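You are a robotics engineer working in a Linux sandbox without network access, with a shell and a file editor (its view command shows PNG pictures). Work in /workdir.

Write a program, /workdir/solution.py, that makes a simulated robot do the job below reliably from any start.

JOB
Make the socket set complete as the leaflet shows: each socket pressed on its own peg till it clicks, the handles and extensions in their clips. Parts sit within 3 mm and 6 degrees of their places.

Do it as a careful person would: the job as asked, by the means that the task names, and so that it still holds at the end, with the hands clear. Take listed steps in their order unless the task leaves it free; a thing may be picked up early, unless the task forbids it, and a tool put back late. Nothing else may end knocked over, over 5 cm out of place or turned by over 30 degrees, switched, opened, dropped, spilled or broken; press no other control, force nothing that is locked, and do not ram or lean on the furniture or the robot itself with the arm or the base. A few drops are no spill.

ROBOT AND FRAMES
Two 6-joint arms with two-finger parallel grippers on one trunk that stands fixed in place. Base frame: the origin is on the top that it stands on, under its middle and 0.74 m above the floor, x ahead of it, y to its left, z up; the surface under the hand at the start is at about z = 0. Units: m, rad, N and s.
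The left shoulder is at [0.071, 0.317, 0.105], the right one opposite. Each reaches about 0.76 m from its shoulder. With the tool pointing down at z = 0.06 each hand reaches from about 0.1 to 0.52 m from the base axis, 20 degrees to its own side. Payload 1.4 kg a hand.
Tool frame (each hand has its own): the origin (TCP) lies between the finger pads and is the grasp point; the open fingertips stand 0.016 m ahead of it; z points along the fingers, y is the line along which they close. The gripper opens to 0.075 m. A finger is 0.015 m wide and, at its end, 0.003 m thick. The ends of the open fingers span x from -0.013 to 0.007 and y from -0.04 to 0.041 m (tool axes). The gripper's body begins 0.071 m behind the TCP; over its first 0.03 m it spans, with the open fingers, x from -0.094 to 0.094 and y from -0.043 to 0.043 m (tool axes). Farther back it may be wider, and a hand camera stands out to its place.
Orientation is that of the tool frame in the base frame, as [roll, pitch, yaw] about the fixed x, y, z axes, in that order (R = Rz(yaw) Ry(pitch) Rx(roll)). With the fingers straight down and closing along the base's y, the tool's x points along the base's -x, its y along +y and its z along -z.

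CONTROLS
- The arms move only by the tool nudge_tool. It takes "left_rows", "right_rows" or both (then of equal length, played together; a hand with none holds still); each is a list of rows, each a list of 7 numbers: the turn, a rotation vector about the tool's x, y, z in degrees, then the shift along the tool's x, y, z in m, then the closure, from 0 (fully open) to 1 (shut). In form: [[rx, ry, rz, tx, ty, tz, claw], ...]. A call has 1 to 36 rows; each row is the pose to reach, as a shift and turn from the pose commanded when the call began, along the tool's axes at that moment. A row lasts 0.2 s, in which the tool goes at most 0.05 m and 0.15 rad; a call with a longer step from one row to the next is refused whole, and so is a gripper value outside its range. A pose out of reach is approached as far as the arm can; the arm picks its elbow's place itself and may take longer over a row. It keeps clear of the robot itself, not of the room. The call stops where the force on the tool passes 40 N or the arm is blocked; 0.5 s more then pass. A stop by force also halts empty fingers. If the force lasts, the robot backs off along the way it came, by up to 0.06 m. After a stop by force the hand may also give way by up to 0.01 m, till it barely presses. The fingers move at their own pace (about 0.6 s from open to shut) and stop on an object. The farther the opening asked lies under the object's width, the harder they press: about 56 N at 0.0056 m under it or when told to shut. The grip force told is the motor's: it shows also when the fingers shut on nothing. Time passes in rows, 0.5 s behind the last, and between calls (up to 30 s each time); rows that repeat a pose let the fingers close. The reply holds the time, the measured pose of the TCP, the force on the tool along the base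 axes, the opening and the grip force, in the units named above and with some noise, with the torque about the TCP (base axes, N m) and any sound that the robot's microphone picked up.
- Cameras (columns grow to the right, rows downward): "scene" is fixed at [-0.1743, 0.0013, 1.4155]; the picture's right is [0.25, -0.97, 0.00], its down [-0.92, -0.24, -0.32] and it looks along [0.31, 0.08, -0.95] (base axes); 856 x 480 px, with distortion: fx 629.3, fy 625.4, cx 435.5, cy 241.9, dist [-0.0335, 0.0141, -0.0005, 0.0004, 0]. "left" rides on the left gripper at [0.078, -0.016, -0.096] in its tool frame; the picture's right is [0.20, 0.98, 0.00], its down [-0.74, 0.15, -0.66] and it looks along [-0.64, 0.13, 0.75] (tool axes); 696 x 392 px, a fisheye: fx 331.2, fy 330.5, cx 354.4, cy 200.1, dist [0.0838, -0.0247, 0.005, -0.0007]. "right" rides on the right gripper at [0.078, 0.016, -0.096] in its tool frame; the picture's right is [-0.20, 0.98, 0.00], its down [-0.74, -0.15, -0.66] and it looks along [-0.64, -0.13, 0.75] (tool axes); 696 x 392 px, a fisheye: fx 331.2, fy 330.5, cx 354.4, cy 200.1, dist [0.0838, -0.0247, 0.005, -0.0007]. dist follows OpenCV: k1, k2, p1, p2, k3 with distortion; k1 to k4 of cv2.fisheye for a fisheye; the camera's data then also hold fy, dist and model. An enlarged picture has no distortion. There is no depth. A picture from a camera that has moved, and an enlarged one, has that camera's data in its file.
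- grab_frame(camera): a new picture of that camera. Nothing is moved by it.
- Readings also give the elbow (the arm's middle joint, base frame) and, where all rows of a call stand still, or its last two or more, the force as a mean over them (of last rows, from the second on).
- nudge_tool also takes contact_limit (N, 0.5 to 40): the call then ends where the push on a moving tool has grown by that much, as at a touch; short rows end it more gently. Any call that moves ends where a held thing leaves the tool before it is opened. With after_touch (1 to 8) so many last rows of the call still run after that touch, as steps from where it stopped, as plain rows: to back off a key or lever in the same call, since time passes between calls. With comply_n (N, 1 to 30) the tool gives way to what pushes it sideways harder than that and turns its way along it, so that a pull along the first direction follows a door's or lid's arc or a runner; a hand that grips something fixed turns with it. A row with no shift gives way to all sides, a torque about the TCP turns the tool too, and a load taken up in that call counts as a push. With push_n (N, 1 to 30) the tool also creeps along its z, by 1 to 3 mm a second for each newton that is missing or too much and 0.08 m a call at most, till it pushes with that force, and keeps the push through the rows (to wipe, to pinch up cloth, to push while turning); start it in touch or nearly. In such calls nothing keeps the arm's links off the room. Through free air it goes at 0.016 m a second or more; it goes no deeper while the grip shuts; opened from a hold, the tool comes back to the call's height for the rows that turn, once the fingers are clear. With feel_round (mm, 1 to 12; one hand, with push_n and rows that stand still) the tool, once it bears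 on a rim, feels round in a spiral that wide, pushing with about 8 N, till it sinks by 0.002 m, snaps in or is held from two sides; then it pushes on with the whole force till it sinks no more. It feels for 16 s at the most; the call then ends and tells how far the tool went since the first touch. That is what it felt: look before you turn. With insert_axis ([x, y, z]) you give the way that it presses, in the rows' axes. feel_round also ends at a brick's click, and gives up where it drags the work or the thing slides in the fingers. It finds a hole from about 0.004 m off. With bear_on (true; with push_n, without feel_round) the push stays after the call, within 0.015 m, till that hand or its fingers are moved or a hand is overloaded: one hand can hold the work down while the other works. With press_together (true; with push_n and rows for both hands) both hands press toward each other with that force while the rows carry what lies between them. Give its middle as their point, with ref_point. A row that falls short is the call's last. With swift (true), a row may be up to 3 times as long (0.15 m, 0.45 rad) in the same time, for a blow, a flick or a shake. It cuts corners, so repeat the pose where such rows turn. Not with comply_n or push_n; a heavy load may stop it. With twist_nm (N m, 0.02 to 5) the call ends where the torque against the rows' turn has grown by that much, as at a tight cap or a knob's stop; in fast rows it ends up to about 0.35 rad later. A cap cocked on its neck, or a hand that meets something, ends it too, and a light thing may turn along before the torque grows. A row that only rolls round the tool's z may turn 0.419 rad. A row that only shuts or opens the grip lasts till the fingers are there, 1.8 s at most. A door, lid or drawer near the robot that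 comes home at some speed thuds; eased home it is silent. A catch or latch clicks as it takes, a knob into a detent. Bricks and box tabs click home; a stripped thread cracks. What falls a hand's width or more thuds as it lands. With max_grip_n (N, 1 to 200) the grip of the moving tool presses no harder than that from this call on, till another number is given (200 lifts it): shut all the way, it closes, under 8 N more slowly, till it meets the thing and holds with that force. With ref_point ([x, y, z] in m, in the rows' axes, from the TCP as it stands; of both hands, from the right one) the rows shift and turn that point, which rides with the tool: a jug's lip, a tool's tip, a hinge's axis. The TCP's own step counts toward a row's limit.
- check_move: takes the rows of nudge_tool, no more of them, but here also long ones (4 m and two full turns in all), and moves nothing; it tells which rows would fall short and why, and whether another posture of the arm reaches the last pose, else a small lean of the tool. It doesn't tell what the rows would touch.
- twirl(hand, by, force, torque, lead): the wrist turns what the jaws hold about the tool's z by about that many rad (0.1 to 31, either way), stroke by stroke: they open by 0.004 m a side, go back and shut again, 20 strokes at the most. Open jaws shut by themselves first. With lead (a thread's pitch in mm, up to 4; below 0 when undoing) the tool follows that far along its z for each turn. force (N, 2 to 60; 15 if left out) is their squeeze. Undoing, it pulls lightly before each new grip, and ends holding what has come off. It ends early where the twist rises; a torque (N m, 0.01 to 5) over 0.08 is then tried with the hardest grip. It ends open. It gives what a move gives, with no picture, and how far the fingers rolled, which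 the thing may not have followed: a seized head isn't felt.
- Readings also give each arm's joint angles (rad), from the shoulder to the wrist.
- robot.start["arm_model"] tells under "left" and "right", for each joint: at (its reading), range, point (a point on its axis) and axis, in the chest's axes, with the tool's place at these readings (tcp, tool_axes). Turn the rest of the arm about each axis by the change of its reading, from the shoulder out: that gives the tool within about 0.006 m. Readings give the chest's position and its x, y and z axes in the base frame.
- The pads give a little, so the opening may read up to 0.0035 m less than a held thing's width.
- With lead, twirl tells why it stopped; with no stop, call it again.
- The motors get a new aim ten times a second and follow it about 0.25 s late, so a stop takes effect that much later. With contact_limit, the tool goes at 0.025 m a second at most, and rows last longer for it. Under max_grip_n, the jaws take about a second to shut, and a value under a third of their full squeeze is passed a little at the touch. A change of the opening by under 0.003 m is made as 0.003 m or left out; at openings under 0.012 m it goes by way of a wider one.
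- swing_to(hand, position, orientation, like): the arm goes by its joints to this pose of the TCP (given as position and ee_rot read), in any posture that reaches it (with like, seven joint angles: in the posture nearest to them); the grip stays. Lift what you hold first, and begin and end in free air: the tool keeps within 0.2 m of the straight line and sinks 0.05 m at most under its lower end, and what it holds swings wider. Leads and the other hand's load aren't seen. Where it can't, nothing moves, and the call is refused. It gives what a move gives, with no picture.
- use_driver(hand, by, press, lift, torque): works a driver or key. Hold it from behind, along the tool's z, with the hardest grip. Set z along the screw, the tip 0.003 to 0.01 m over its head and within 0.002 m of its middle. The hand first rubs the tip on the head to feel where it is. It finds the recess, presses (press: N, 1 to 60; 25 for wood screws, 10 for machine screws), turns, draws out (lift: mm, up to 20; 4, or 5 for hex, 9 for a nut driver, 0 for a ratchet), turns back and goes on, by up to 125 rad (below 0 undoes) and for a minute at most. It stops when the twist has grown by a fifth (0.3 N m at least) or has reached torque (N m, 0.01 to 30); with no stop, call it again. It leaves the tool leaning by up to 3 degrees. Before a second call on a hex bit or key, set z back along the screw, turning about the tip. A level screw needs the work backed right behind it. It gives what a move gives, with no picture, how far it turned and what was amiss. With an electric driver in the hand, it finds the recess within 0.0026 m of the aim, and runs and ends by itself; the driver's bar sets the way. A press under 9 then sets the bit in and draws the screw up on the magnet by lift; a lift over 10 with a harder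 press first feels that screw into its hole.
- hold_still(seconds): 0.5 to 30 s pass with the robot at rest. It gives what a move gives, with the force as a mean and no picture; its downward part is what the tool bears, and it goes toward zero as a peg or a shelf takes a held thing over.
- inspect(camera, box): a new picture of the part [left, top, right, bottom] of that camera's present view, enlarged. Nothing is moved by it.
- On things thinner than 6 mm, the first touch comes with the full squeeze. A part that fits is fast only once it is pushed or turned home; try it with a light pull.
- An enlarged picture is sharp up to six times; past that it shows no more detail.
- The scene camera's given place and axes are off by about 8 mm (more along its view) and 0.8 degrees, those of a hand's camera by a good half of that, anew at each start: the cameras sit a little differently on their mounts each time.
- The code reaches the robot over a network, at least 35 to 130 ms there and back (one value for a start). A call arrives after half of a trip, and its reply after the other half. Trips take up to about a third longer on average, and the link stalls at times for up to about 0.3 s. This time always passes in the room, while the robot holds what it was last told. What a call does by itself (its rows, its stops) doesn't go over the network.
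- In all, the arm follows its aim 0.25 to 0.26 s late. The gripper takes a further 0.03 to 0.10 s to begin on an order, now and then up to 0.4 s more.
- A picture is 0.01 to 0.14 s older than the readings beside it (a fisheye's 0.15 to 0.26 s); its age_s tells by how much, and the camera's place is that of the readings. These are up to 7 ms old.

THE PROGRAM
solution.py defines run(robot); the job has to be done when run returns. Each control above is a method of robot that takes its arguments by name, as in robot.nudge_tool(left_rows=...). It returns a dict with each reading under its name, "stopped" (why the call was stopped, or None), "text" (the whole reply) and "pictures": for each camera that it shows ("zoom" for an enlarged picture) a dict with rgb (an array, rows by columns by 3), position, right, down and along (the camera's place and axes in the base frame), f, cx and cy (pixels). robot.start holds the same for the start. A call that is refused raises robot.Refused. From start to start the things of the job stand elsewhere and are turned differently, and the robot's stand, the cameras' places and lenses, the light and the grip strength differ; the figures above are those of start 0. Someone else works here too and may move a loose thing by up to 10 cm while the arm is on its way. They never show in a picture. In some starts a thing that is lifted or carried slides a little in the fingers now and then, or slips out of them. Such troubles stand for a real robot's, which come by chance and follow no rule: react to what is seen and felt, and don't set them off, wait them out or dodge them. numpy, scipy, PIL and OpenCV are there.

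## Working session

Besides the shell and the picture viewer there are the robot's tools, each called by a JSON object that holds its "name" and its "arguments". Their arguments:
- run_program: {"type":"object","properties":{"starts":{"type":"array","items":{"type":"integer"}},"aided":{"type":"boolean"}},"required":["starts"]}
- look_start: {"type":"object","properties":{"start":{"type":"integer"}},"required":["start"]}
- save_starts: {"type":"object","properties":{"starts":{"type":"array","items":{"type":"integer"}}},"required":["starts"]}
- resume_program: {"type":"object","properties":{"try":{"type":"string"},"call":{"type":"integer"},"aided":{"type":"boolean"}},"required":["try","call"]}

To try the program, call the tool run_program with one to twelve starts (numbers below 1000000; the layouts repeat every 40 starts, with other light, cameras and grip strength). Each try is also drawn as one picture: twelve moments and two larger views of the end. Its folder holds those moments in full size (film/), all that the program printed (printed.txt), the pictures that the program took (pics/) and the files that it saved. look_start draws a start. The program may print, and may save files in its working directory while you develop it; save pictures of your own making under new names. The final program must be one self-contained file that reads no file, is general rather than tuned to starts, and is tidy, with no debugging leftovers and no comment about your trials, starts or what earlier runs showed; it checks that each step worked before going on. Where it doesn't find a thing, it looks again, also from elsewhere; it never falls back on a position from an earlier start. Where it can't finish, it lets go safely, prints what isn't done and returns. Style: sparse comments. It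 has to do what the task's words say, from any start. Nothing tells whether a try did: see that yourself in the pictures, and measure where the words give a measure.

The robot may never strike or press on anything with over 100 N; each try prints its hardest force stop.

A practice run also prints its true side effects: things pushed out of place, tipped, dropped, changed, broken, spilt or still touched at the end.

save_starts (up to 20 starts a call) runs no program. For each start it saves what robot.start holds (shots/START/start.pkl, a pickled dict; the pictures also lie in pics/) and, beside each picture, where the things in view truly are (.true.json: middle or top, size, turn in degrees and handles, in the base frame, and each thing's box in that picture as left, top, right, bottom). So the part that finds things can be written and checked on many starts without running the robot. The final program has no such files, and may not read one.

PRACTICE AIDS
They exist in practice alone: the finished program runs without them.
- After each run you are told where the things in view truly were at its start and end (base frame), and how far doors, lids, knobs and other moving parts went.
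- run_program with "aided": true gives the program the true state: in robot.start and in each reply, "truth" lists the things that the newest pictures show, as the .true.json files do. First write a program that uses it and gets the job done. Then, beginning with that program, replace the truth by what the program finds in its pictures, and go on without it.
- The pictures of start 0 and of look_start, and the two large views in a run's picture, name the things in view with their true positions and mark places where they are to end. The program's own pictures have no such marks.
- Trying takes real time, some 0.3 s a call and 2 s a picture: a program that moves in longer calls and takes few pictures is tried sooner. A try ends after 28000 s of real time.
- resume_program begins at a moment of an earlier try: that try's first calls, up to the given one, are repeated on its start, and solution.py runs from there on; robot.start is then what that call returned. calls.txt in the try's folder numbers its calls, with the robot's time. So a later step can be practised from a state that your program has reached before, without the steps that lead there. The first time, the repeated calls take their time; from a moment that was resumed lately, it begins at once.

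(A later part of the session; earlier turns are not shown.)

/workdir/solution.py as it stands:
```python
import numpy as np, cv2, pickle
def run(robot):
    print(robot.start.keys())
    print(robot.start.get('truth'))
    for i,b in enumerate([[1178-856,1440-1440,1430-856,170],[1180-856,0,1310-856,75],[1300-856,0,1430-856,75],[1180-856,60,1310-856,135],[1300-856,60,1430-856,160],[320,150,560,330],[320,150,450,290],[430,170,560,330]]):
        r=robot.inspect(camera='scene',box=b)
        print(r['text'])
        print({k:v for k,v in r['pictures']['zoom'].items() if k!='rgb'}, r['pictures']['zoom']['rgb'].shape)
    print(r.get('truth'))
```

```bash
cd /workdir; ls runs/004_start7 runs/004_start7/pics; head -c 5000 runs/004_start7/printed.txt; cat runs/004_start7/calls.txt
```

```text
runs/004_start7:
calls.txt
film
film.png
pics
printed.txt
solution.py

runs/004_start7/pics:
000_left.json
000_left.png
000_right.json
000_right.png
000_scene.json
000_scene.png
001_zoom.json
001_zoom.png
002_zoom.json
002_zoom.png
003_zoom.json
003_zoom.png
004_zoom.json
004_zoom.png
005_zoom.json
005_zoom.png
006_zoom.json
006_zoom.png
007_zoom.json
007_zoom.png
008_zoom.json
008_zoom.png
dict_keys(['stopped', 'text', 'time', 'left_position', 'left_ee_rot', 'left_ft_force', 'left_ft_torque', 'left_gripper_width', 'left_grasp_force', 'left_joint angles', 'left_elbow', 'right_position', 'right_ee_rot', 'right_ft_force', 'right_ft_torque', 'right_gripper_width', 'right_grasp_force', 'right_joint angles', 'right_elbow', 'chest position', 'chest axes', 'truth', 'pictures', 'arm_model'])
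[{'name': 'socket holder', 'centre': [0.313, -0.025, 0.018], 'size': [0.37, 0.224, 0.035], 'yaw': -88.0, 'tilt': 0, 'foot_top_z': [0.0, 0.035]}, {'name': 'ratchet handle', 'centre': [0.247, 0.441, 0.017], 'size': [0.23, 0.036, 0.036], 'yaw': -9.0, 'tilt': 1, 'foot_top_z': [-0.004, 0.037]}, {'name': 'short extension', 'centre': [0.427, -0.331, 0.01], 'size': [0.09, 0.022, 0.022], 'yaw': -104.0, 'tilt': 15, 'foot_top_z': [-0.006, 0.025]}, {'name': 'long extension', 'centre': [0.414, -0.486, 0.009], 'size': [0.16, 0.022, 0.022], 'yaw': 25.0, 'tilt': 15, 'foot_top_z': [-0.006, 0.024]}, {'name': 'spinner handle', 'centre': [0.446, 0.301, 0.013], 'size': [0.16, 0.026, 0.026], 'yaw': -95.0, 'tilt': 15, 'foot_top_z': [-0.003, 0.029]}, {'name': 'red-banded socket', 'centre': [0.124, 0.102, 0.021], 'size': [0.044, 0.044, 0.042], 'yaw': -70.0, 'tilt': 0, 'foot_top_z': [0.0, 0.042]}, {'name': 'orange-banded socket', 'centre': [0.176, -0.391, 0.021], 'size': [0.042, 0.042, 0.042], 'yaw': -34.0, 'tilt': 0, 'foot_top_z': [0.0, 0.042]}, {'name': 'yellow-banded socket', 'centre': [0.289, 0.294, 0.021], 'size': [0.038, 0.038, 0.042], 'yaw': 69.0, 'tilt': 0, 'foot_top_z': [0.0, 0.042]}, {'name': 'green-banded socket', 'centre': [0.303, -0.321, 0.021], 'size': [0.034, 0.034, 0.042], 'yaw': 71.0, 'tilt': 0, 'foot_top_z': [0.0, 0.042]}, {'name': 'teal-banded socket', 'centre': [0.355, 0.34, 0.019], 'size': [0.031, 0.031, 0.038], 'yaw': -154.0, 'tilt': 0, 'foot_top_z': [0.0, 0.038]}, {'name': 'blue-banded socket', 'centre': [0.149, -0.205, 0.019], 'size': [0.027, 0.027, 0.038], 'yaw': -126.0, 'tilt': 0, 'foot_top_z': [0.0, 0.038]}, {'name': 'purple-banded socket', 'centre': [0.167, 0.284, 0.019], 'size': [0.025, 0.025, 0.038], 'yaw': -24.0, 'tilt': 0, 'foot_top_z': [0.0, 0.038]}, {'name': 'pink-banded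 socket', 'centre': [0.422, -0.255, 0.019], 'size': [0.022, 0.022, 0.038], 'yaw': 172.0, 'tilt': 0, 'foot_top_z': [0.0, 0.038]}, {'name': 'brown-banded socket', 'centre': [0.141, 0.179, 0.019], 'size': [0.022, 0.022, 0.038], 'yaw': -56.0, 'tilt': 0, 'foot_top_z': [0.0, 0.038]}, {'name': 'white-banded socket', 'centre': [0.204, -0.259, 0.019], 'size': [0.022, 0.022, 0.038], 'yaw': -46.0, 'tilt': 0, 'foot_top_z': [0.0, 0.038]}, {'name': 'black-banded socket', 'centre': [0.282, 0.372, 0.019], 'size': [0.022, 0.022, 0.038], 'yaw': 137.0, 'tilt': 0, 'foot_top_z': [0.0, 0.038]}]
2.78 times; it has an f, cx and cy of its own
{'position': array([-0.0307, -0.1384,  1.1292]), 'right': array([ 0.3205, -0.9472,  0.    ]), 'down': array([-0.9018, -0.3052, -0.3059]), 'along': array([ 0.2897,  0.098 , -0.9521]), 'f': 1749.4, 'cx': 393.1, 'cy': 680.3, 'age_s': 0.119} (479, 856, 3)
6.27 times; it has an f, cx and cy of its own
{'position': array([-0.0307, -0.1384,  1.1292]), 'right': array([ 0.3205, -0.9472,  0.    ]), 'down': array([-0.9018, -0.3052, -0.3059]), 'along': array([ 0.2897,  0.098 , -0.9521]), 'f': 3946.5, 'cx': 721.4, 'cy': 1534.3, 'age_s': 0.096} (479, 856, 3)
6.26 times; it has an f, cx and cy of its own
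{'position': array([-0.0307, -0.1384,  1.1292]), 'right': array([ 0.3205, -0.9472,  0.    ]), 'down': array([-0.9018, -0.3052, -0.3059]), 'along': array([ 0.2897,  0.098 , -0.9521]), 'f': 3942.2, 'cx': -34.8, 'cy': 1533.1, 'age_s': 0.097} (479, 856, 3)
6.31 times; it has an f, cx and cy of its own
{'position': array([-0.0307, -0.1384,  1.1292]), 'right': array([ 0.3205, -0.9472,  0.    ]), 'down': array([-0.9018, -0.3052, -0.3059]), 'along': array([ 0.2897,  0.098 , -0.9521]), 'f': 3968.2, 'cx': 722.3, 'cy': 1158.1, 'age_s': 0.097} (479, 856, 3)
4.73 times; it has an f, cx and cy of its own
{'position': array([-0.0307, -0.1384,  1.1292]), 'right': array([ 0.3205, -0.9472,  0.    ]), 'down': array([-0.9018, -0.3052, -0.3059]), 'along': array([ 0.2897,  0.098 , -0.9521]), 'f': 2979.4, 'cx': 78.8, 'cy': 869.5, 'age_s': 0.107} (479, 856, 3)
2.64 times; it has an f, cx and cy of its own
{'position': array([-0.0307, -0.1384,  1.1292]), 'right': array([ 0.3205, -0.9472,  0.    ]), 'down': array([-0.9018, -0.3052, -0.3059]), 'along': array([ 0.2897,  0.098 , -0.9521]), 'f': 1661.1, 'cx': 416.0, 'cy': 244.4, 'age_s': 0.118} (479, 856, 3)
3.39 times; it has an f, cx and cy of its own
{'position': array([-0.0307, -0.1384,  1.1292]), 'right': array([ 0.3205, -0.9472,  0.    ]), 'down': array([-0.9018, -0.3052, -0.3059]), 'along': array([ 0.2897,  0.098 , -0.9521]), 'f': 2136.2, 'cx': 599.8, 'cy': 314.4, 'age_s': 0.095} (479, 856, 3)
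2.97 times; it has an f, cx and cy of its own
{'position': array([-0.0307, -0.1384,  1.1292]), 'right': array([ 0.3205, -01 0.1 s inspect
2 0.2 s inspect
3 0.3 s inspect
4 0.4 s inspect
5 0.5 s inspect
6 0.6 s inspect
7 0.7 s inspect
8 0.8 s inspect
```

View /workdir/runs/004_start7/pics/001_zoom.png

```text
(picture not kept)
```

View /workdir/runs/004_start7/pics/005_zoom.png

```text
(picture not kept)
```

View /workdir/runs/004_start7/pics/006_zoom.png

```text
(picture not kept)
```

View /workdir/runs/004_start7/film.png

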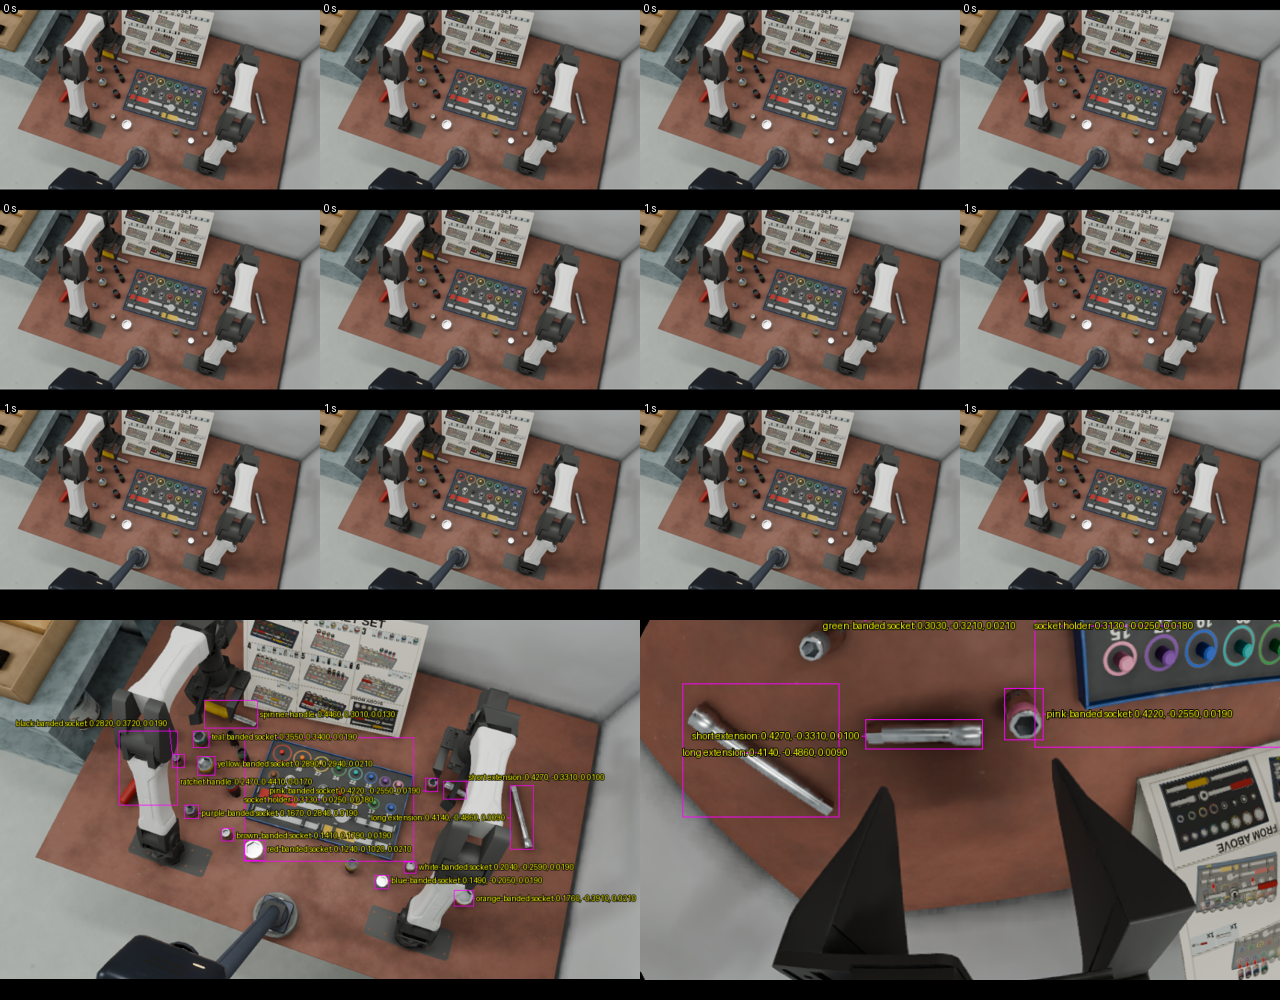

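View /workdir/tmp/sheet8.png

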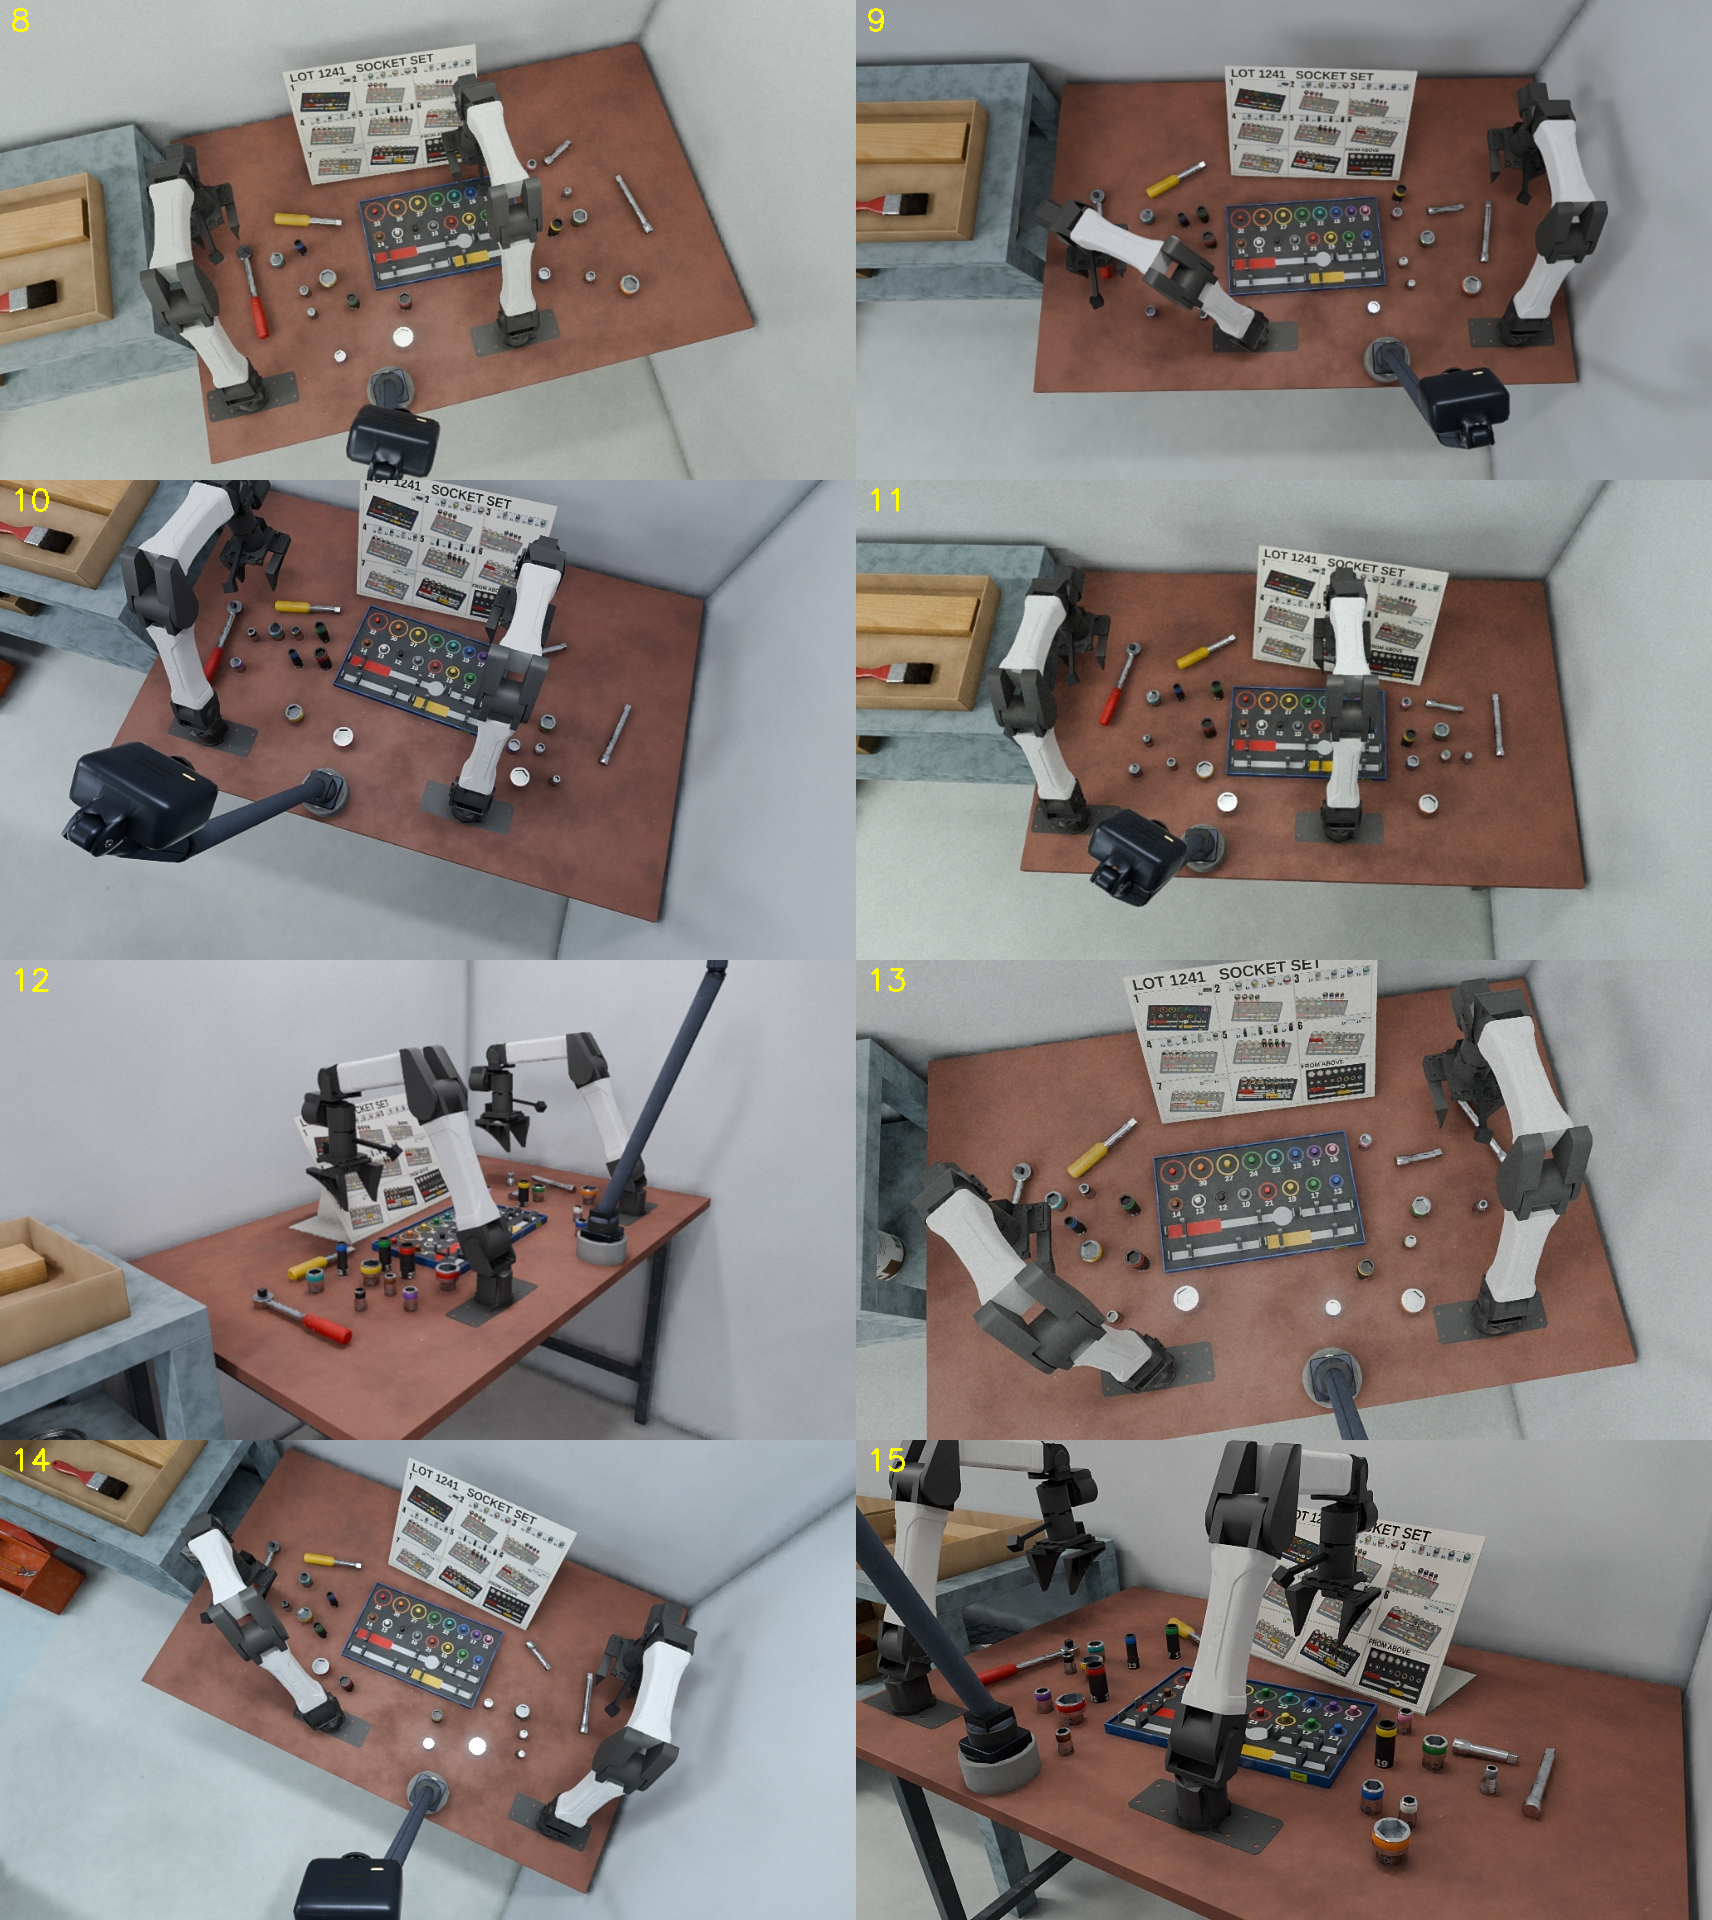

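```bash
cd /workdir; cat > tmp/stats.py <<'E'
import json, numpy as np, collections
A=collections.defaultdict(list)
for s in range(40):
    th={}
    for c in ['scene','left','right']:
        for t in json.load(open(f'shots/{s}/pics/000_{c}.true.json'))['things']: th[t['name']]=t
    h=th['socket holder']
    for n,t in th.items():
        A[n].append([*t['centre'][:2],t['centre'][0]-h['centre'][0],t['centre'][1]-h['centre'][1],t['yaw'],t['tilt']])
np.set_printoptions(precision=3,suppress=True,linewidth=200)
for n,a in A.items():
    a=np.array(a); print(n.ljust(24),len(a),a.min(0),a.max(0))
for n in ['ratchet handle','short extension','long extension','spinner handle']:
    print(n,np.array(A[n])[:,4], np.array(A[n])[:,5])
E
python3 tmp/stats.py; python3 -c "import matplotlib; print(matplotlib.__version__)"; pip list 2>/dev/null
```

```text
socket holder            40 [  0.265  -0.271   0.      0.    -99.      0.   ] [  0.361   0.199   0.      0.    -82.      0.   ]
ratchet handle           40 [  0.198   0.187  -0.141   0.433 -26.      1.   ] [ 0.455  0.673  0.159  0.496 25.     1.   ]
short extension          40 [   0.336   -0.605    0.006   -0.388 -121.      15.   ] [  0.493  -0.088   0.228  -0.263 -49.     15.   ]
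long extension           40 [  0.193  -0.72   -0.143  -0.489 -30.     15.   ] [ 0.431 -0.245  0.154 -0.416 29.    15.   ]
spinner handle           40 [   0.401    0.022    0.071    0.199 -125.      15.   ] [  0.525   0.527   0.238   0.342 -55.     15.   ]
red-banded socket        37 [   0.055   -0.11    -0.245    0.12  -121.       0.   ] [  0.222   0.443  -0.045   0.256 -57.      0.   ]
orange-banded socket     39 [  0.053  -0.657  -0.255  -0.398 -44.      0.   ] [ 0.189 -0.063 -0.106 -0.238 28.     0.   ]
yellow-banded socket     40 [ 0.149  0.009 -0.208  0.221 34.     0.   ] [  0.299   0.497   0.029   0.323 103.      0.   ]
green-banded socket      40 [ 0.112 -0.565 -0.2   -0.328 42.     0.   ] [ 0.412 -0.038  0.146 -0.186 95.     0.   ]
teal-banded socket       40 [   0.283    0.089   -0.042    0.263 -161.       0.   ] [  0.473   0.569   0.186   0.404 -94.      0.   ]
blue-banded socket       38 [   0.043   -0.483   -0.26    -0.259 -126.       0.   ] [  0.285   0.055  -0.05   -0.105 -51.      0.   ]
purple-banded socket     40 [  0.08    0.045  -0.26    0.262 -46.      0.   ] [ 0.308  0.61  -0.001  0.435 27.     0.   ]
pink-banded socket       40 [   0.195   -0.505   -0.105   -0.282 -179.       0.   ] [  0.451  -0.029   0.157  -0.151 178.      0.   ]
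brown-banded socket      40 [  0.08   -0.038  -0.201   0.186 -81.      0.   ] [  0.343   0.552   0.042   0.378 -12.      0.   ]
white-banded socket      40 [  0.094  -0.577  -0.201  -0.34  -86.      0.   ] [  0.339  -0.008  -0.002  -0.175 -20.      0.   ]
black-banded socket      40 [ 0.148  0.11  -0.187  0.245 72.     0.   ] [  0.403   0.575   0.064   0.417 147.      0.   ]
grey-banded socket       5 [ 0.167 -0.518 -0.161 -0.391 75.     0.   ] [  0.346  -0.29    0.005  -0.307 144.      0.   ]
red-banded deep socket   1 [ 0.276  0.137 -0.011  0.249 28.     0.   ] [ 0.276  0.137 -0.011  0.249 28.     0.   ]
ratchet handle [ -2.   7.   6.  -1.   8.   9.  12.  -9.   4.  10.   4. -13.   1. -16.   9. -13.  20. -18. -11. -26.  -9.  14.   3.  -1.   1.   7.  -3.  21.  25.  -1.  -8.  -2. -24.   2.  -5. -19. -12.  -2. -14.
  -5.] [1. 1. 1. 1. 1. 1. 1. 1. 1. 1. 1. 1. 1. 1. 1. 1. 1. 1. 1. 1. 1. 1. 1. 1. 1. 1. 1. 1. 1. 1. 1. 1. 1. 1. 1. 1. 1. 1. 1. 1.]
short extension [-117. -116.  -49.  -82.  -91.  -67.  -57. -104.  -61.  -84.  -59. -100.  -82.  -86. -121.  -83. -102.  -64.  -84.  -94. -104. -106.  -63.  -98. -114.  -66. -115.  -80.  -70. -112.  -61.  -83.  -82.
  -97.  -99.  -87.  -87.  -93.  -71. -107.] [15. 15. 15. 15. 15. 15. 15. 15. 15. 15. 15. 15. 15. 15. 15. 15. 15. 15. 15. 15. 15. 15. 15. 15. 15. 15. 15. 15. 15. 15. 15. 15. 15. 15. 15. 15. 15. 15. 15. 15.]
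long extension [  2.  21.   4.  26.   3.  18.   8.  25.   9. -11. -13.  -2. -16.  22.  13.  -1.   0.  20.  -2.   5. -20.   5.  11. -30.  10.   4. -22.  29.  21. -15.  -7.  26.  -4.   0. -27.  -6.   0. -16.  -7.
 -13.] [15. 15. 15. 15. 15. 15. 15. 15. 15. 15. 15. 15. 15. 15. 15. 15. 15. 15. 15. 15. 15. 15. 15. 15. 15. 15. 15. 15. 15. 15. 15. 15. 15. 15. 15. 15. 15. 15. 15. 15.]
spinner handle [-113. -108.  -88. -101. -125.  -89.  -96.  -95. -108.  -60.  -78.  -58.  -90.  -55.  -75. -115.  -89.  -90.  -96.  -90.  -88. -103. -121. -111.  -89.  -83.  -87. -100.  -88. -118.  -83.  -88.  -94.
 -108.  -84.  -97.  -92.  -94.  -87.  -72.] [15. 15. 15. 15. 15. 15. 15. 15. 15. 15. 15. 15. 15. 15. 15. 15. 15. 15. 15. 15. 15. 15. 15. 15. 15. 15. 15. 15. 15. 15. 15. 15. 15. 15. 15. 15. 15. 15. 15. 15.]Traceback (most recent call last):
  File "<string>", line 1, in <module>
    import matplotlib; print(matplotlib.__version__)
    ^^^^^^^^^^^^^^^^^
ModuleNotFoundError: No module named 'matplotlib'
```

```bash
cd /workdir; cat > tmp/kin.py <<'E'
import pickle, numpy as np
from scipy.spatial.transform import Rotation as Ro
np.set_printoptions(precision=4,suppress=True,linewidth=200)
for s in [0,1,3]:
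  d=pickle.load(open(f'shots/{s}/start.pkl','rb'))
  for h in ['left','right']:
    m=d['arm_model'][h]
    at=np.array(m['at']);P=np.array(m['point']);A=np.array(m['axis'])
    # zero config
    q=np.array([0,0,0,0,0,np.pi/2,0])
    R=np.eye(3);t=np.zeros(3)
    print(s,h)
    for i in range(7):
        if i==2: continue
        print(i,R@P[i]+t,R@A[i])
        r=Ro.from_rotvec(A[i]/np.linalg.norm(A[i])*(q[i]-at[i])).as_matrix()
        t=R@(P[i]-r@P[i])+t;R=R@r
    print('tcp',R@m['tcp']+t);print(R@np.array(m['tool_axes']).T)
E
python3 tmp/kin.py
```

```text
0 left
0 [ 0.06    0.3    -0.0409] [ 0.  0. -1.]
1 [0.08 0.3  0.  ] [-0.0001  1.      0.    ]
3 [0.08   0.2999 0.264 ] [-0.0001  1.      0.    ]
4 [0.02  0.3   0.509] [-0.0001  1.     -0.    ]
5 [-0.0195  0.3     0.5829] [-1.     -0.0001  0.    ]
6 [0.02   0.3    0.6182] [ 0. -0. -1.]
tcp [0.0641 0.2999 0.7492]
[[ 1.     -0.0001 -0.    ]
 [ 0.      1.      0.    ]
 [-0.0001  0.0001  1.    ]]
0 right
0 [ 0.06   -0.3    -0.0409] [0. 0. 1.]
1 [ 0.08 -0.3  -0.  ] [-0.0001  1.      0.    ]
3 [ 0.08  -0.3    0.264] [-0.0001  1.     -0.    ]
4 [ 0.02   -0.3     0.5091] [-0.0001  1.     -0.    ]
5 [-0.0195 -0.3     0.583 ] [ 1.      0.0001 -0.0001]
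6 [ 0.02   -0.3001  0.6184] [0.0001 0.     1.    ]
tcp [ 0.064  -0.3     0.7494]
[[ 1.     -0.0001  0.0001]
 [ 0.0001  1.      0.    ]
 [-0.      0.      1.    ]]
1 left
0 [ 0.06    0.3    -0.0409] [ 0.  0. -1.]
1 [ 0.08  0.3  -0.  ] [0. 1. 0.]
3 [0.08  0.3   0.264] [ 0.  1. -0.]
4 [0.02  0.3   0.509] [ 0.  1. -0.]
5 [-0.0196  0.3     0.5831] [-1.0001  0.     -0.    ]
6 [0.0199 0.2999 0.6183] [ 0.     -0.0001 -1.    ]
tcp [0.0639 0.3    0.7493]
[[ 1.     -0.     -0.    ]
 [-0.      1.      0.0001]
 [ 0.0001 -0.      1.    ]]
1 right
0 [ 0.06   -0.3    -0.0409] [0. 0. 1.]
1 [ 0.08 -0.3  -0.  ] [0. 1. 0.]
3 [ 0.08  -0.3    0.264] [ 0.  1. -0.]
4 [ 0.0199 -0.3     0.509 ] [ 0.  1. -0.]
5 [-0.0196 -0.3     0.583 ] [ 1.     -0.      0.0001]
6 [ 0.0198 -0.3     0.6183] [-0.0001  0.0001  1.    ]
tcp [ 0.0639 -0.2999  0.7493]
[[ 1.     -0.     -0.0001]
 [ 0.      1.      0.0001]
 [ 0.0001 -0.0001  1.    ]]
3 left
0 [ 0.06    0.3    -0.0409] [ 0.  0. -1.]
1 [0.08 0.3  0.  ] [-0.  1.  0.]
3 [0.0799 0.3    0.2641] [-0.  1. -0.]
4 [0.02   0.3    0.5091] [-0.  1. -0.]
5 [-0.0195  0.3     0.5831] [-1.     -0.      0.0001]
6 [0.02   0.3    0.6184] [-0.0001 -0.     -1.    ]
tcp [0.064  0.3    0.7493]
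[[ 1.      0.0001  0.0001]
 [-0.      1.      0.    ]
 [-0.0001  0.      1.    ]]
3 right
0 [ 0.06   -0.3    -0.0409] [0. 0. 1.]
1 [ 0.08   -0.2999  0.    ] [-0.  1.  0.]
3 [ 0.08   -0.2999  0.2641] [-0.  1.  0.]
4 [ 0.02   -0.3     0.5091] [-0.  1.  0.]
5 [-0.0195 -0.3     0.5831] [1.     0.0001 0.    ]
6 [ 0.02   -0.3001  0.6184] [ 0.     -0.0001  1.    ]
tcp [ 0.064  -0.3001  0.7494]
[[ 1.     -0.0001  0.    ]
 [ 0.0001  1.     -0.0001]
 [ 0.0001  0.0001  1.    ]]
```

```bash
cd /workdir; mkdir -p dev; cat > dev/base.py <<'E'
import numpy as np, cv2, pickle, time, os
from scipy.spatial.transform import Rotation as Ro
np.set_printoptions(precision=4,suppress=True,linewidth=200)
def rot(v): return Ro.from_rotvec(v).as_matrix()
def rvec(R): return Ro.from_matrix(R).as_rotvec()
def tool_R(yaw,tilt=0.0):
    return rot([0,0,yaw])@rot([0,np.pi-tilt,0])
class Arm:
    def __init__(s,robot,hand):
        s.robot=robot;s.hand=hand;s.r=robot.start
        s.p,s.R=s.meas();s.claw=0.0
    def meas(s):
        return np.array(s.r[s.hand+'_position']),Ro.from_euler('xyz',s.r[s.hand+'_ee_rot']).as_matrix()
    def rows(s,p,R,step=0.03,astep=0.12,hold=0,claw=None):
        d=s.R.T@(p-s.p);w=rvec(s.R.T@R)
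        n=int(max(1,np.ceil(np.linalg.norm(d)/step),np.ceil(np.linalg.norm(w)/astep)))
        c=s.claw if claw is None else claw
        return [[*map(float,np.degrees(w)*min(1,k/n)),*map(float,d*min(1,k/n)),c] for k in range(1,n+1+hold)]
    def go(s,p=None,R=None,step=0.03,astep=0.12,hold=0,claw=None,**kw):
        p=s.p if p is None else np.array(p,float);R=s.R if R is None else R
        rows=s.rows(p,R,step,astep,hold,claw)
        t=time.time()
        s.r=s.robot.nudge_tool(**{s.hand+'_rows':rows},**kw)
        s.dt=time.time()-t
        s.p,s.R=p,R
        if claw is not None:s.claw=claw
        return s.r
    def show(s,tag=''):
        p,R=s.meas()
        print(tag,'t',s.r['time'],'p',p,'err',(p-s.p)*1000,'rot',np.degrees(rvec(R@s.R.T)),'F',s.r[s.hand+'_ft_force'],'w',s.r[s.hand+'_gripper_width'],s.r[s.hand+'_grasp_force'],'stop',s.r['stopped'],'real',round(s.dt,2))
E
cat > dev/exp1.py <<'E'
def run(robot):
    print(os.getcwd(), os.listdir('.'), os.path.exists('/workdir/dev/base.py'))
    a=Arm(robot,'right')
    log=[]
    r=a.go(a.p+[0,0,0.03]);print(r['text']);print(r.keys(),r['pictures'].keys())
    a.show()
    for p,yaw,tilt in [((0.30,-0.25,0.16),0,-0.3),((0.30,-0.22,0.16),0,0),((0.36,-0.22,0.08),0,0),((0.36,-0.12,0.08),0.5,0),((0.36,-0.33,0.08),-0.5,0),((0.30,-0.33,0.06),0,0),((0.30,-0.15,0.06),0,0),((0.25,-0.2,0.07),0,0),((0.30,-0.2,0.08),1.3,0),((0.30,-0.22,0.09),-1.3,0),((0.30,-0.22,0.09),0,0),((0.40,-0.22,0.12),0,0.35)]:
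        r=a.go(p,tool_R(yaw,tilt),hold=1);a.show()
        t=time.time()
        r=robot.grab_frame(camera='right');print('pic',time.time()-t)
        log.append((a.p,a.R,r))
    print(r['text'])
    t=time.time();r=robot.inspect(camera='right',box=[250,50,450,200]);print('zoom',time.time()-t);log.append((a.p,a.R,r))
    t=time.time();r=robot.grab_frame(camera='scene');print('scene',time.time()-t)
    pickle.dump(log,open('log.pkl','wb'))
E
cat dev/base.py dev/exp1.py > solution.py
```

```text
(no output)
```

{"name": "run_program", "arguments": {"starts": [11], "aided": true}}

```text
start 11: the program ran to its end; ended at 28 s after 27 calls; force stops 0; side effects: none; picture: runs/005_start11/film.png
truly, at the start (base frame, m): socket holder middle [0.286, -0.222, 0.018], turned -90.0 degrees; ratchet handle middle [0.402, 0.241, 0.017], turned -13.0 degrees; short extension middle [0.363, -0.553, 0.01], turned -100.0 degrees; long extension middle [0.319, -0.677, 0.009], turned -2.0 degrees; spinner handle middle [0.497, 0.035, 0.013], turned -58.0 degrees; red-banded socket middle [0.102, -0.048, 0.021], turned -121.0 degrees; orange-banded socket middle [0.112, -0.496, 0.021], turned 19.0 degrees; yellow-banded socket middle [0.178, 0.009, 0.021], turned 34.0 degrees; green-banded socket middle [0.291, -0.536, 0.021], turned 71.0 degrees; teal-banded socket middle [0.359, 0.15, 0.019], turned -123.0 degrees; blue-banded socket middle [0.213, -0.467, 0.019], turned -88.0 degrees; purple-banded socket middle [0.175, 0.172, 0.019], turned 4.0 degrees; pink-banded socket middle [0.362, -0.457, 0.019], turned 121.0 degrees; brown-banded socket middle [0.193, 0.088, 0.019], turned -26.0 degrees; white-banded socket middle [0.232, -0.544, 0.019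], turned -53.0 degrees; black-banded socket middle [0.25, 0.152, 0.019], turned 126.0 degrees
truly, at the end (base frame, m): socket holder middle [0.286, -0.222, 0.018], turned -90.0 degrees; ratchet handle middle [0.402, 0.241, 0.017], turned -13.0 degrees; short extension middle [0.363, -0.553, 0.01], turned -100.0 degrees; long extension middle [0.319, -0.677, 0.009], turned -2.0 degrees; spinner handle middle [0.497, 0.035, 0.013], turned -58.0 degrees; red-banded socket middle [0.102, -0.048, 0.021], turned -121.0 degrees; orange-banded socket middle [0.112, -0.496, 0.021], turned 19.0 degrees; yellow-banded socket middle [0.178, 0.009, 0.021], turned 34.0 degrees; green-banded socket middle [0.291, -0.536, 0.021], turned 71.0 degrees; teal-banded socket middle [0.359, 0.15, 0.019], turned -123.0 degrees; blue-banded socket middle [0.213, -0.467, 0.019], turned -88.0 degrees; purple-banded socket middle [0.175, 0.172, 0.019], turned 4.0 degrees; pink-banded socket middle [0.362, -0.457, 0.019], turned 121.0 degrees; brown-banded socket middle [0.193, 0.088, 0.019], turned -26.0 degrees; white-banded socket middle [0.232, -0.544, 0.019], turned -53.0 degrees; black-banded socket middle [0.25, 0.152, 0.019], turned 126.0 degrees
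int angles', 'left_elbow', 'right_position', 'right_ee_rot', 'right_ft_force', 'right_ft_torque', 'right_gripper_width', 'right_grasp_force', 'right_joint angles', 'right_elbow', "right joints allow a turn about the tool's z of", 'chest position', 'chest axes', 'truth', 'pictures']) dict_keys([])
 t 0.8 p [ 0.4006 -0.2939  0.1492] err [ 2.9  0.2 -5.8] rot [-0.0026 -1.6616 -0.    ] F [-4.4, 0.7, -1.9] w 0.075 0.0 stop None real 0.24
 t 1.5 p [ 0.3959 -0.2938  0.1503] err [ 95.9 -43.8  -9.7] rot [  0.5886 -17.0172  -0.1825] F [-5.0, 0.0, -2.5] w 0.075 0.1 stop None real 0.21
pic 0.7301130294799805
 t 3.0 p [ 0.3948 -0.2652  0.1513] err [ 94.8 -45.2  -8.7] rot [  1.0315 -15.2994  -0.0624] F [6.1, -0.7, 2.6] w 0.075 0.1 stop None real 0.39
pic 0.606877326965332
 t 4.6 p [ 0.4684 -0.2607  0.0955] err [108.4 -40.7  15.5] rot [  0.9747 -15.8186  -0.456 ] F [-8.9, -0.4, -2.9] w 0.075 0.1 stop None real 0.38
pic 0.6058754920959473
 t 6.4 p [ 0.4746 -0.1634  0.0995] err [114.6 -43.4  19.5] rot [  1.7931 -17.6034  -1.0077] F [-9.6, -4.1, -3.6] w 0.075 0.0 stop None real 0.45
pic 0.9599943161010742
 t 9.1 p [ 0.4734 -0.3716  0.0924] err [113.4 -41.6  12.4] rot [  0.4235 -16.2446   1.2557] F [-5.8, 2.0, -4.1] w 0.075 0.0 stop None real 0.93
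pic 1.1004011631011963
 t 10.9 p [ 0.4239 -0.374   0.0521] err [123.9 -44.   -7.9] rot [  1.3735 -15.2081  -1.6962] F [7.0, -2.9, 0.7] w 0.075 0.1 stop None real 0.49
pic 0.6803174018859863
 t 13.1 p [ 0.4234 -0.1936  0.0611] err [123.4 -43.6   1.1] rot [  1.1538 -17.3002   0.4306] F [-8.3, -2.7, -2.3] w 0.075 0.1 stop None real 0.57
pic 0.9337961673736572
 t 14.6 p [ 0.3749 -0.2419  0.0516] err [124.9 -41.9 -18.4] rot [ -0.2314 -15.8127  -0.6236] F [5.3, 2.5, 2.0] w 0.075 0.1 stop None real 0.37
pic 0.6211488246917725
 t 17.6 p [ 0.4164 -0.2447  0.0779] err [116.4 -44.7  -2.1] rot [  1.3854 -17.102   -1.7282] F [-6.7, -2.9, -2.1] w 0.075 0.0 stop None real 0.72
pic 0.8804798126220703
 t 22.8 p [ 0.4158 -0.2624  0.0833] err [115.8 -42.4  -6.7] rot [  0.0189 -15.7988   1.0493] F [6.7, -0.8, 1.9] w 0.075 0.0 stop None real 1.27
pic 0.7932519912719727
 t 25.9 p [ 0.4146 -0.2637  0.0874] err [114.6 -43.7  -2.6] rot [  1.2541 -17.4378  -1.4508] F [-7.8, -1.5, -2.1] w 0.075 0.1 stop None real 0.75
pic 0.5941503047943115
 t 27.5 p [ 0.4955 -0.2634  0.1441] err [ 95.5 -43.4  24.1] rot [  1.0848 -15.8821  -0.5089] F [-7.0, 0.3, -3.1] w 0.075 0.0 stop None real 0.38
pic 0.5395972728729248
taken
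zoom 0.622230052947998
scene 0.6019725799560547
```

```bash
cd /workdir; head -c 3500 runs/005_start11/printed.txt; ls runs/005_start11 runs/005_start11/*/ | head -70; cat runs/005_start11/calls.txt | head
```

```text
/workdir/runs/005_start11 ['.link', 'solution.py', 'printed.txt', 'pics'] True
time: 0.8
left_position: [0.3975, 0.2945, 0.1172]
left_ee_rot: [-3.131, -0.005, -3.137]
left_ft_force: [-0.4, 0.6, 1.2]
left_ft_torque: [0.03, -0.03, 0.02]
left_gripper_width: 0.075
left_grasp_force: 0.1
left_joint angles: [0.009, 0.433, 0.0, 1.328, 1.386, 1.56, 0.014]
left_elbow: [0.1909, 0.2991, 0.3451]
right_position: [0.4006, -0.2939, 0.1492]
right_ee_rot: [3.131, 0.018, 3.14]
right_ft_force: [-4.4, 0.7, -1.9]
right_ft_torque: [0.01, -0.07, 0.01]
right_gripper_width: 0.075
right_grasp_force: 0.0
right_joint angles: [0.012, 0.442, 0.0, 1.183, 1.499, 1.56, 0.012]
right_elbow: [0.1931, -0.298, 0.3438]
right joints allow a turn about the tool's z of: [2.094, 0.0]
chest position: [-0.0, 0.0001, 0.105]
chest axes: [[1.0, 0.0, 0.0], [0.0, 1.0, 0.0], [0.0, 0.0, 1.0]]
dict_keys(['stopped', 'text', 'time', 'left_position', 'left_ee_rot', 'left_ft_force', 'left_ft_torque', 'left_gripper_width', 'left_grasp_force', 'left_joint angles', 'left_elbow', 'right_position', 'right_ee_rot', 'right_ft_force', 'right_ft_torque', 'right_gripper_width', 'right_grasp_force', 'right_joint angles', 'right_elbow', "right joints allow a turn about the tool's z of", 'chest position', 'chest axes', 'truth', 'pictures']) dict_keys([])
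 t 0.8 p [ 0.4006 -0.2939  0.1492] err [ 2.9  0.2 -5.8] rot [-0.0026 -1.6616 -0.    ] F [-4.4, 0.7, -1.9] w 0.075 0.0 stop None real 0.24
 t 1.5 p [ 0.3959 -0.2938  0.1503] err [ 95.9 -43.8  -9.7] rot [  0.5886 -17.0172  -0.1825] F [-5.0, 0.0, -2.5] w 0.075 0.1 stop None real 0.21
pic 0.7301130294799805
 t 3.0 p [ 0.3948 -0.2652  0.1513] err [ 94.8 -45.2  -8.7] rot [  1.0315 -15.2994  -0.0624] F [6.1, -0.7, 2.6] w 0.075 0.1 stop None real 0.39
pic 0.606877326965332
 t 4.6 p [ 0.4684 -0.2607  0.0955] err [108.4 -40.7  15.5] rot [  0.9747 -15.8186  -0.456 ] F [-8.9, -0.4, -2.9] w 0.075 0.1 stop None real 0.38
pic 0.6058754920959473
 t 6.4 p [ 0.4746 -0.1634  0.0995] err [114.6 -43.4  19.5] rot [  1.7931 -17.6034  -1.0077] F [-9.6, -4.1, -3.6] w 0.075 0.0 stop None real 0.45
pic 0.9599943161010742
 t 9.1 p [ 0.4734 -0.3716  0.0924] err [113.4 -41.6  12.4] rot [  0.4235 -16.2446   1.2557] F [-5.8, 2.0, -4.1] w 0.075 0.0 stop None real 0.93
pic 1.1004011631011963
 t 10.9 p [ 0.4239 -0.374   0.0521] err [123.9 -44.   -7.9] rot [  1.3735 -15.2081  -1.6962] F [7.0, -2.9, 0.7] w 0.075 0.1 stop None real 0.49
pic 0.6803174018859863
 t 13.1 p [ 0.4234 -0.1936  0.0611] err [123.4 -43.6   1.1] rot [  1.1538 -17.3002   0.4306] F [-8.3, -2.7, -2.3] w 0.075 0.1 stop None real 0.57
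pic 0.9337961673736572
 t 14.6 p [ 0.3749 -0.2419  0.0516] err [124.9 -41.9 -18.4] rot [ -0.2314 -15.8127  -0.6236] F [5.3, 2.5, 2.0] w 0.075 0.1 stop None real 0.37
pic 0.6211488246917725
 t 17.6 p [ 0.4164 -0.2447  0.0779] err [116.4 -44.7  -2.1] rot [  1.3854 -17.102   -1.7282] F [-6.7, -2.9, -2.1] w 0.075 0.0 stop None real 0.72
pic 0.8804798126220703
 t 22.8 p [ 0.4158 -0.2624  0.0833] err [115.8 -42.4  -6.7] rot [  0.0189 -15.7988   1.0493] F [6.7, -0.8, 1.9] w 0.075 0.0 stop None real 1.27
pic 0.7932519912719727
 t 25.9 p [ 0.4146 -0.2637  0.0874] err [114.6 -43.7  -2.6] rot [  1.2541 -17.4378  -1.4508] F [-7.8, -1.5, -2.1] w 0.075 0.1 stop None real 0.75
pic 0.5941503047943115
 t 27.5 p [ 0.4955 -0.2634  0.1441] err [ 95.5 -43.4  24.1] rot [  1.0848 -15.8821  -0.5089] F [-7.0, 0.3, -3.1] w 0.075 0.0 stop None real 0.38
pic 0.5395972728729248
taken
zoom 0.622230052947998
scene 0.601972579runs/005_start11:
calls.txt
film
film.png
log.pkl
pics
printed.txt
solution.py

runs/005_start11/film/:
00_0s.png
01_0s.png
02_6s.png
03_6s.png
04_13s.png
05_13s.png
06_23s.png
07_23s.png
08_28s.png
09_28s.png
10_28s.png
11_28s.png

runs/005_start11/pics/:
000_left.json
000_left.png
000_right.json
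000_right.png
000_scene.json
000_scene.png
003_right.json
003_right.png
005_right.json
005_right.png
007_right.json
007_right.png
010_right.json
010_right.png
012_right.json
012_right.png
014_right.json
014_right.png
017_right.json
017_right.png
019_right.json
019_right.png
021_right.json
021_right.png
024_right.json
024_right.png
026_right.json
026_right.png
028_right.json
028_right.png
029_zoom.json
029_zoom.png
030_scene.json
030_scene.png
1 0.8 s nudge_tool
2 1.5 s nudge_tool
3 1.6 s grab_frame
4 3.0 s nudge_tool
5 3.0 s grab_frame
6 4.6 s nudge_tool
7 4.7 s grab_frame
8 6.4 s nudge_tool
9 6.5 s grab_frame
10 9.1 s nudge_tool
```

```bash
cd /workdir; cat > dev/kin.py <<'E'
import numpy as np
from scipy.spatial.transform import Rotation as Ro
def rot(v): return Ro.from_rotvec(v).as_matrix()
def tool_R(yaw,tilt=0.0):
    return rot([0,0,yaw])@rot([0,np.pi-tilt,0])
L1=0.264;L2=np.hypot(0.06,0.245);B2=np.arctan2(0.06,0.245);L3=0.074;WT=np.array([0.044,0,0.1663])
LO=np.array([-2.583,-1.536,0.035,-1.536,-1.536,-2.059]);HI=np.array([2.583,2.059,3.054,1.536,1.536,2.059])
def ik(base,p,R):
    w=p-R@WT-base
    q1=np.arctan2(w[1],w[0])
    M=rot([0,0,-q1])@R
    q5=-np.arcsin(M[1,2]); phi=np.arctan2(M[0,2],M[2,2])%(2*np.pi); q6=np.arctan2(M[1,0],M[1,1])
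    x=np.hypot(w[0],w[1])-0.02-L3*np.sin(phi); z=w[2]-L3*np.cos(phi)
    c=(x*x+z*z-L1**2-L2**2)/(2*L1*L2)
    if abs(c)>1: return None
    e=np.arccos(c)
    q2=np.arctan2(x,z)-np.arctan2(L2*np.sin(e),L1+L2*np.cos(e))
    q3=e+B2
    return np.array([q1,q2,q3,phi-q2-q3,q5,q6])
def fk(base,q):
    R=rot([0,0,q[0]]);p=base+R@[0.02,0,0]
    R=R@rot([0,q[1],0]);p=p+R@[0,0,L1]
    R=R@rot([0,q[2],0]);p=p+R@[-0.06,0,0.245]
    R=R@rot([0,q[3],0]);p=p+R@[0,0,L3]
    R=R@rot([q[4],0,0])@rot([0,0,q[5]])
    return p+R@WT,R
E
cat > tmp/ws.py <<'E'
import sys,pickle;sys.path.insert(0,'dev')
from kin import *
np.set_printoptions(precision=4,suppress=True,linewidth=200)
base=np.array([0.06,-0.3,0.105])
for p,R,r in pickle.load(open('runs/005_start11/log.pkl','rb')):
    p=np.array(r['right_position']);R=Ro.from_euler('xyz',r['right_ee_rot']).as_matrix()
    j=np.array(r['right_joint angles'])
    print(ik(base,p,R)-np.array([j[0],j[1],j[3],j[4],j[5]-np.pi/2,j[6]]),j)
for z in [0.01,0.03,0.06,0.09,0.12,0.15,0.18,0.22]:
    out=[]
    for r in np.arange(0.08,0.70,0.04):
        ok=[t for t in range(-40,80,1) if (q:=ik(base,base*[1,1,0]+[r,0,z],tool_R(0,np.radians(t)))) is not None and (q>LO).all() and (q<HI).all() and q[2]>B2+0.3]
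        out.append(f'{r:.2f}:{ok[0]}' if ok else f'{r:.2f}:--')
    print(z,' '.join(out))
E
python3 tmp/ws.py
```

```text
Traceback (most recent call last):
  File "/workdir/tmp/ws.py", line 6, in <module>
    p=np.array(r['right_position']);R=Ro.from_euler('xyz',r['right_ee_rot']).as_matrix()
               ~^^^^^^^^^^^^^^^^^^
KeyError: 'right_position'
```

View /workdir/runs/005_start11/pics/019_right.png

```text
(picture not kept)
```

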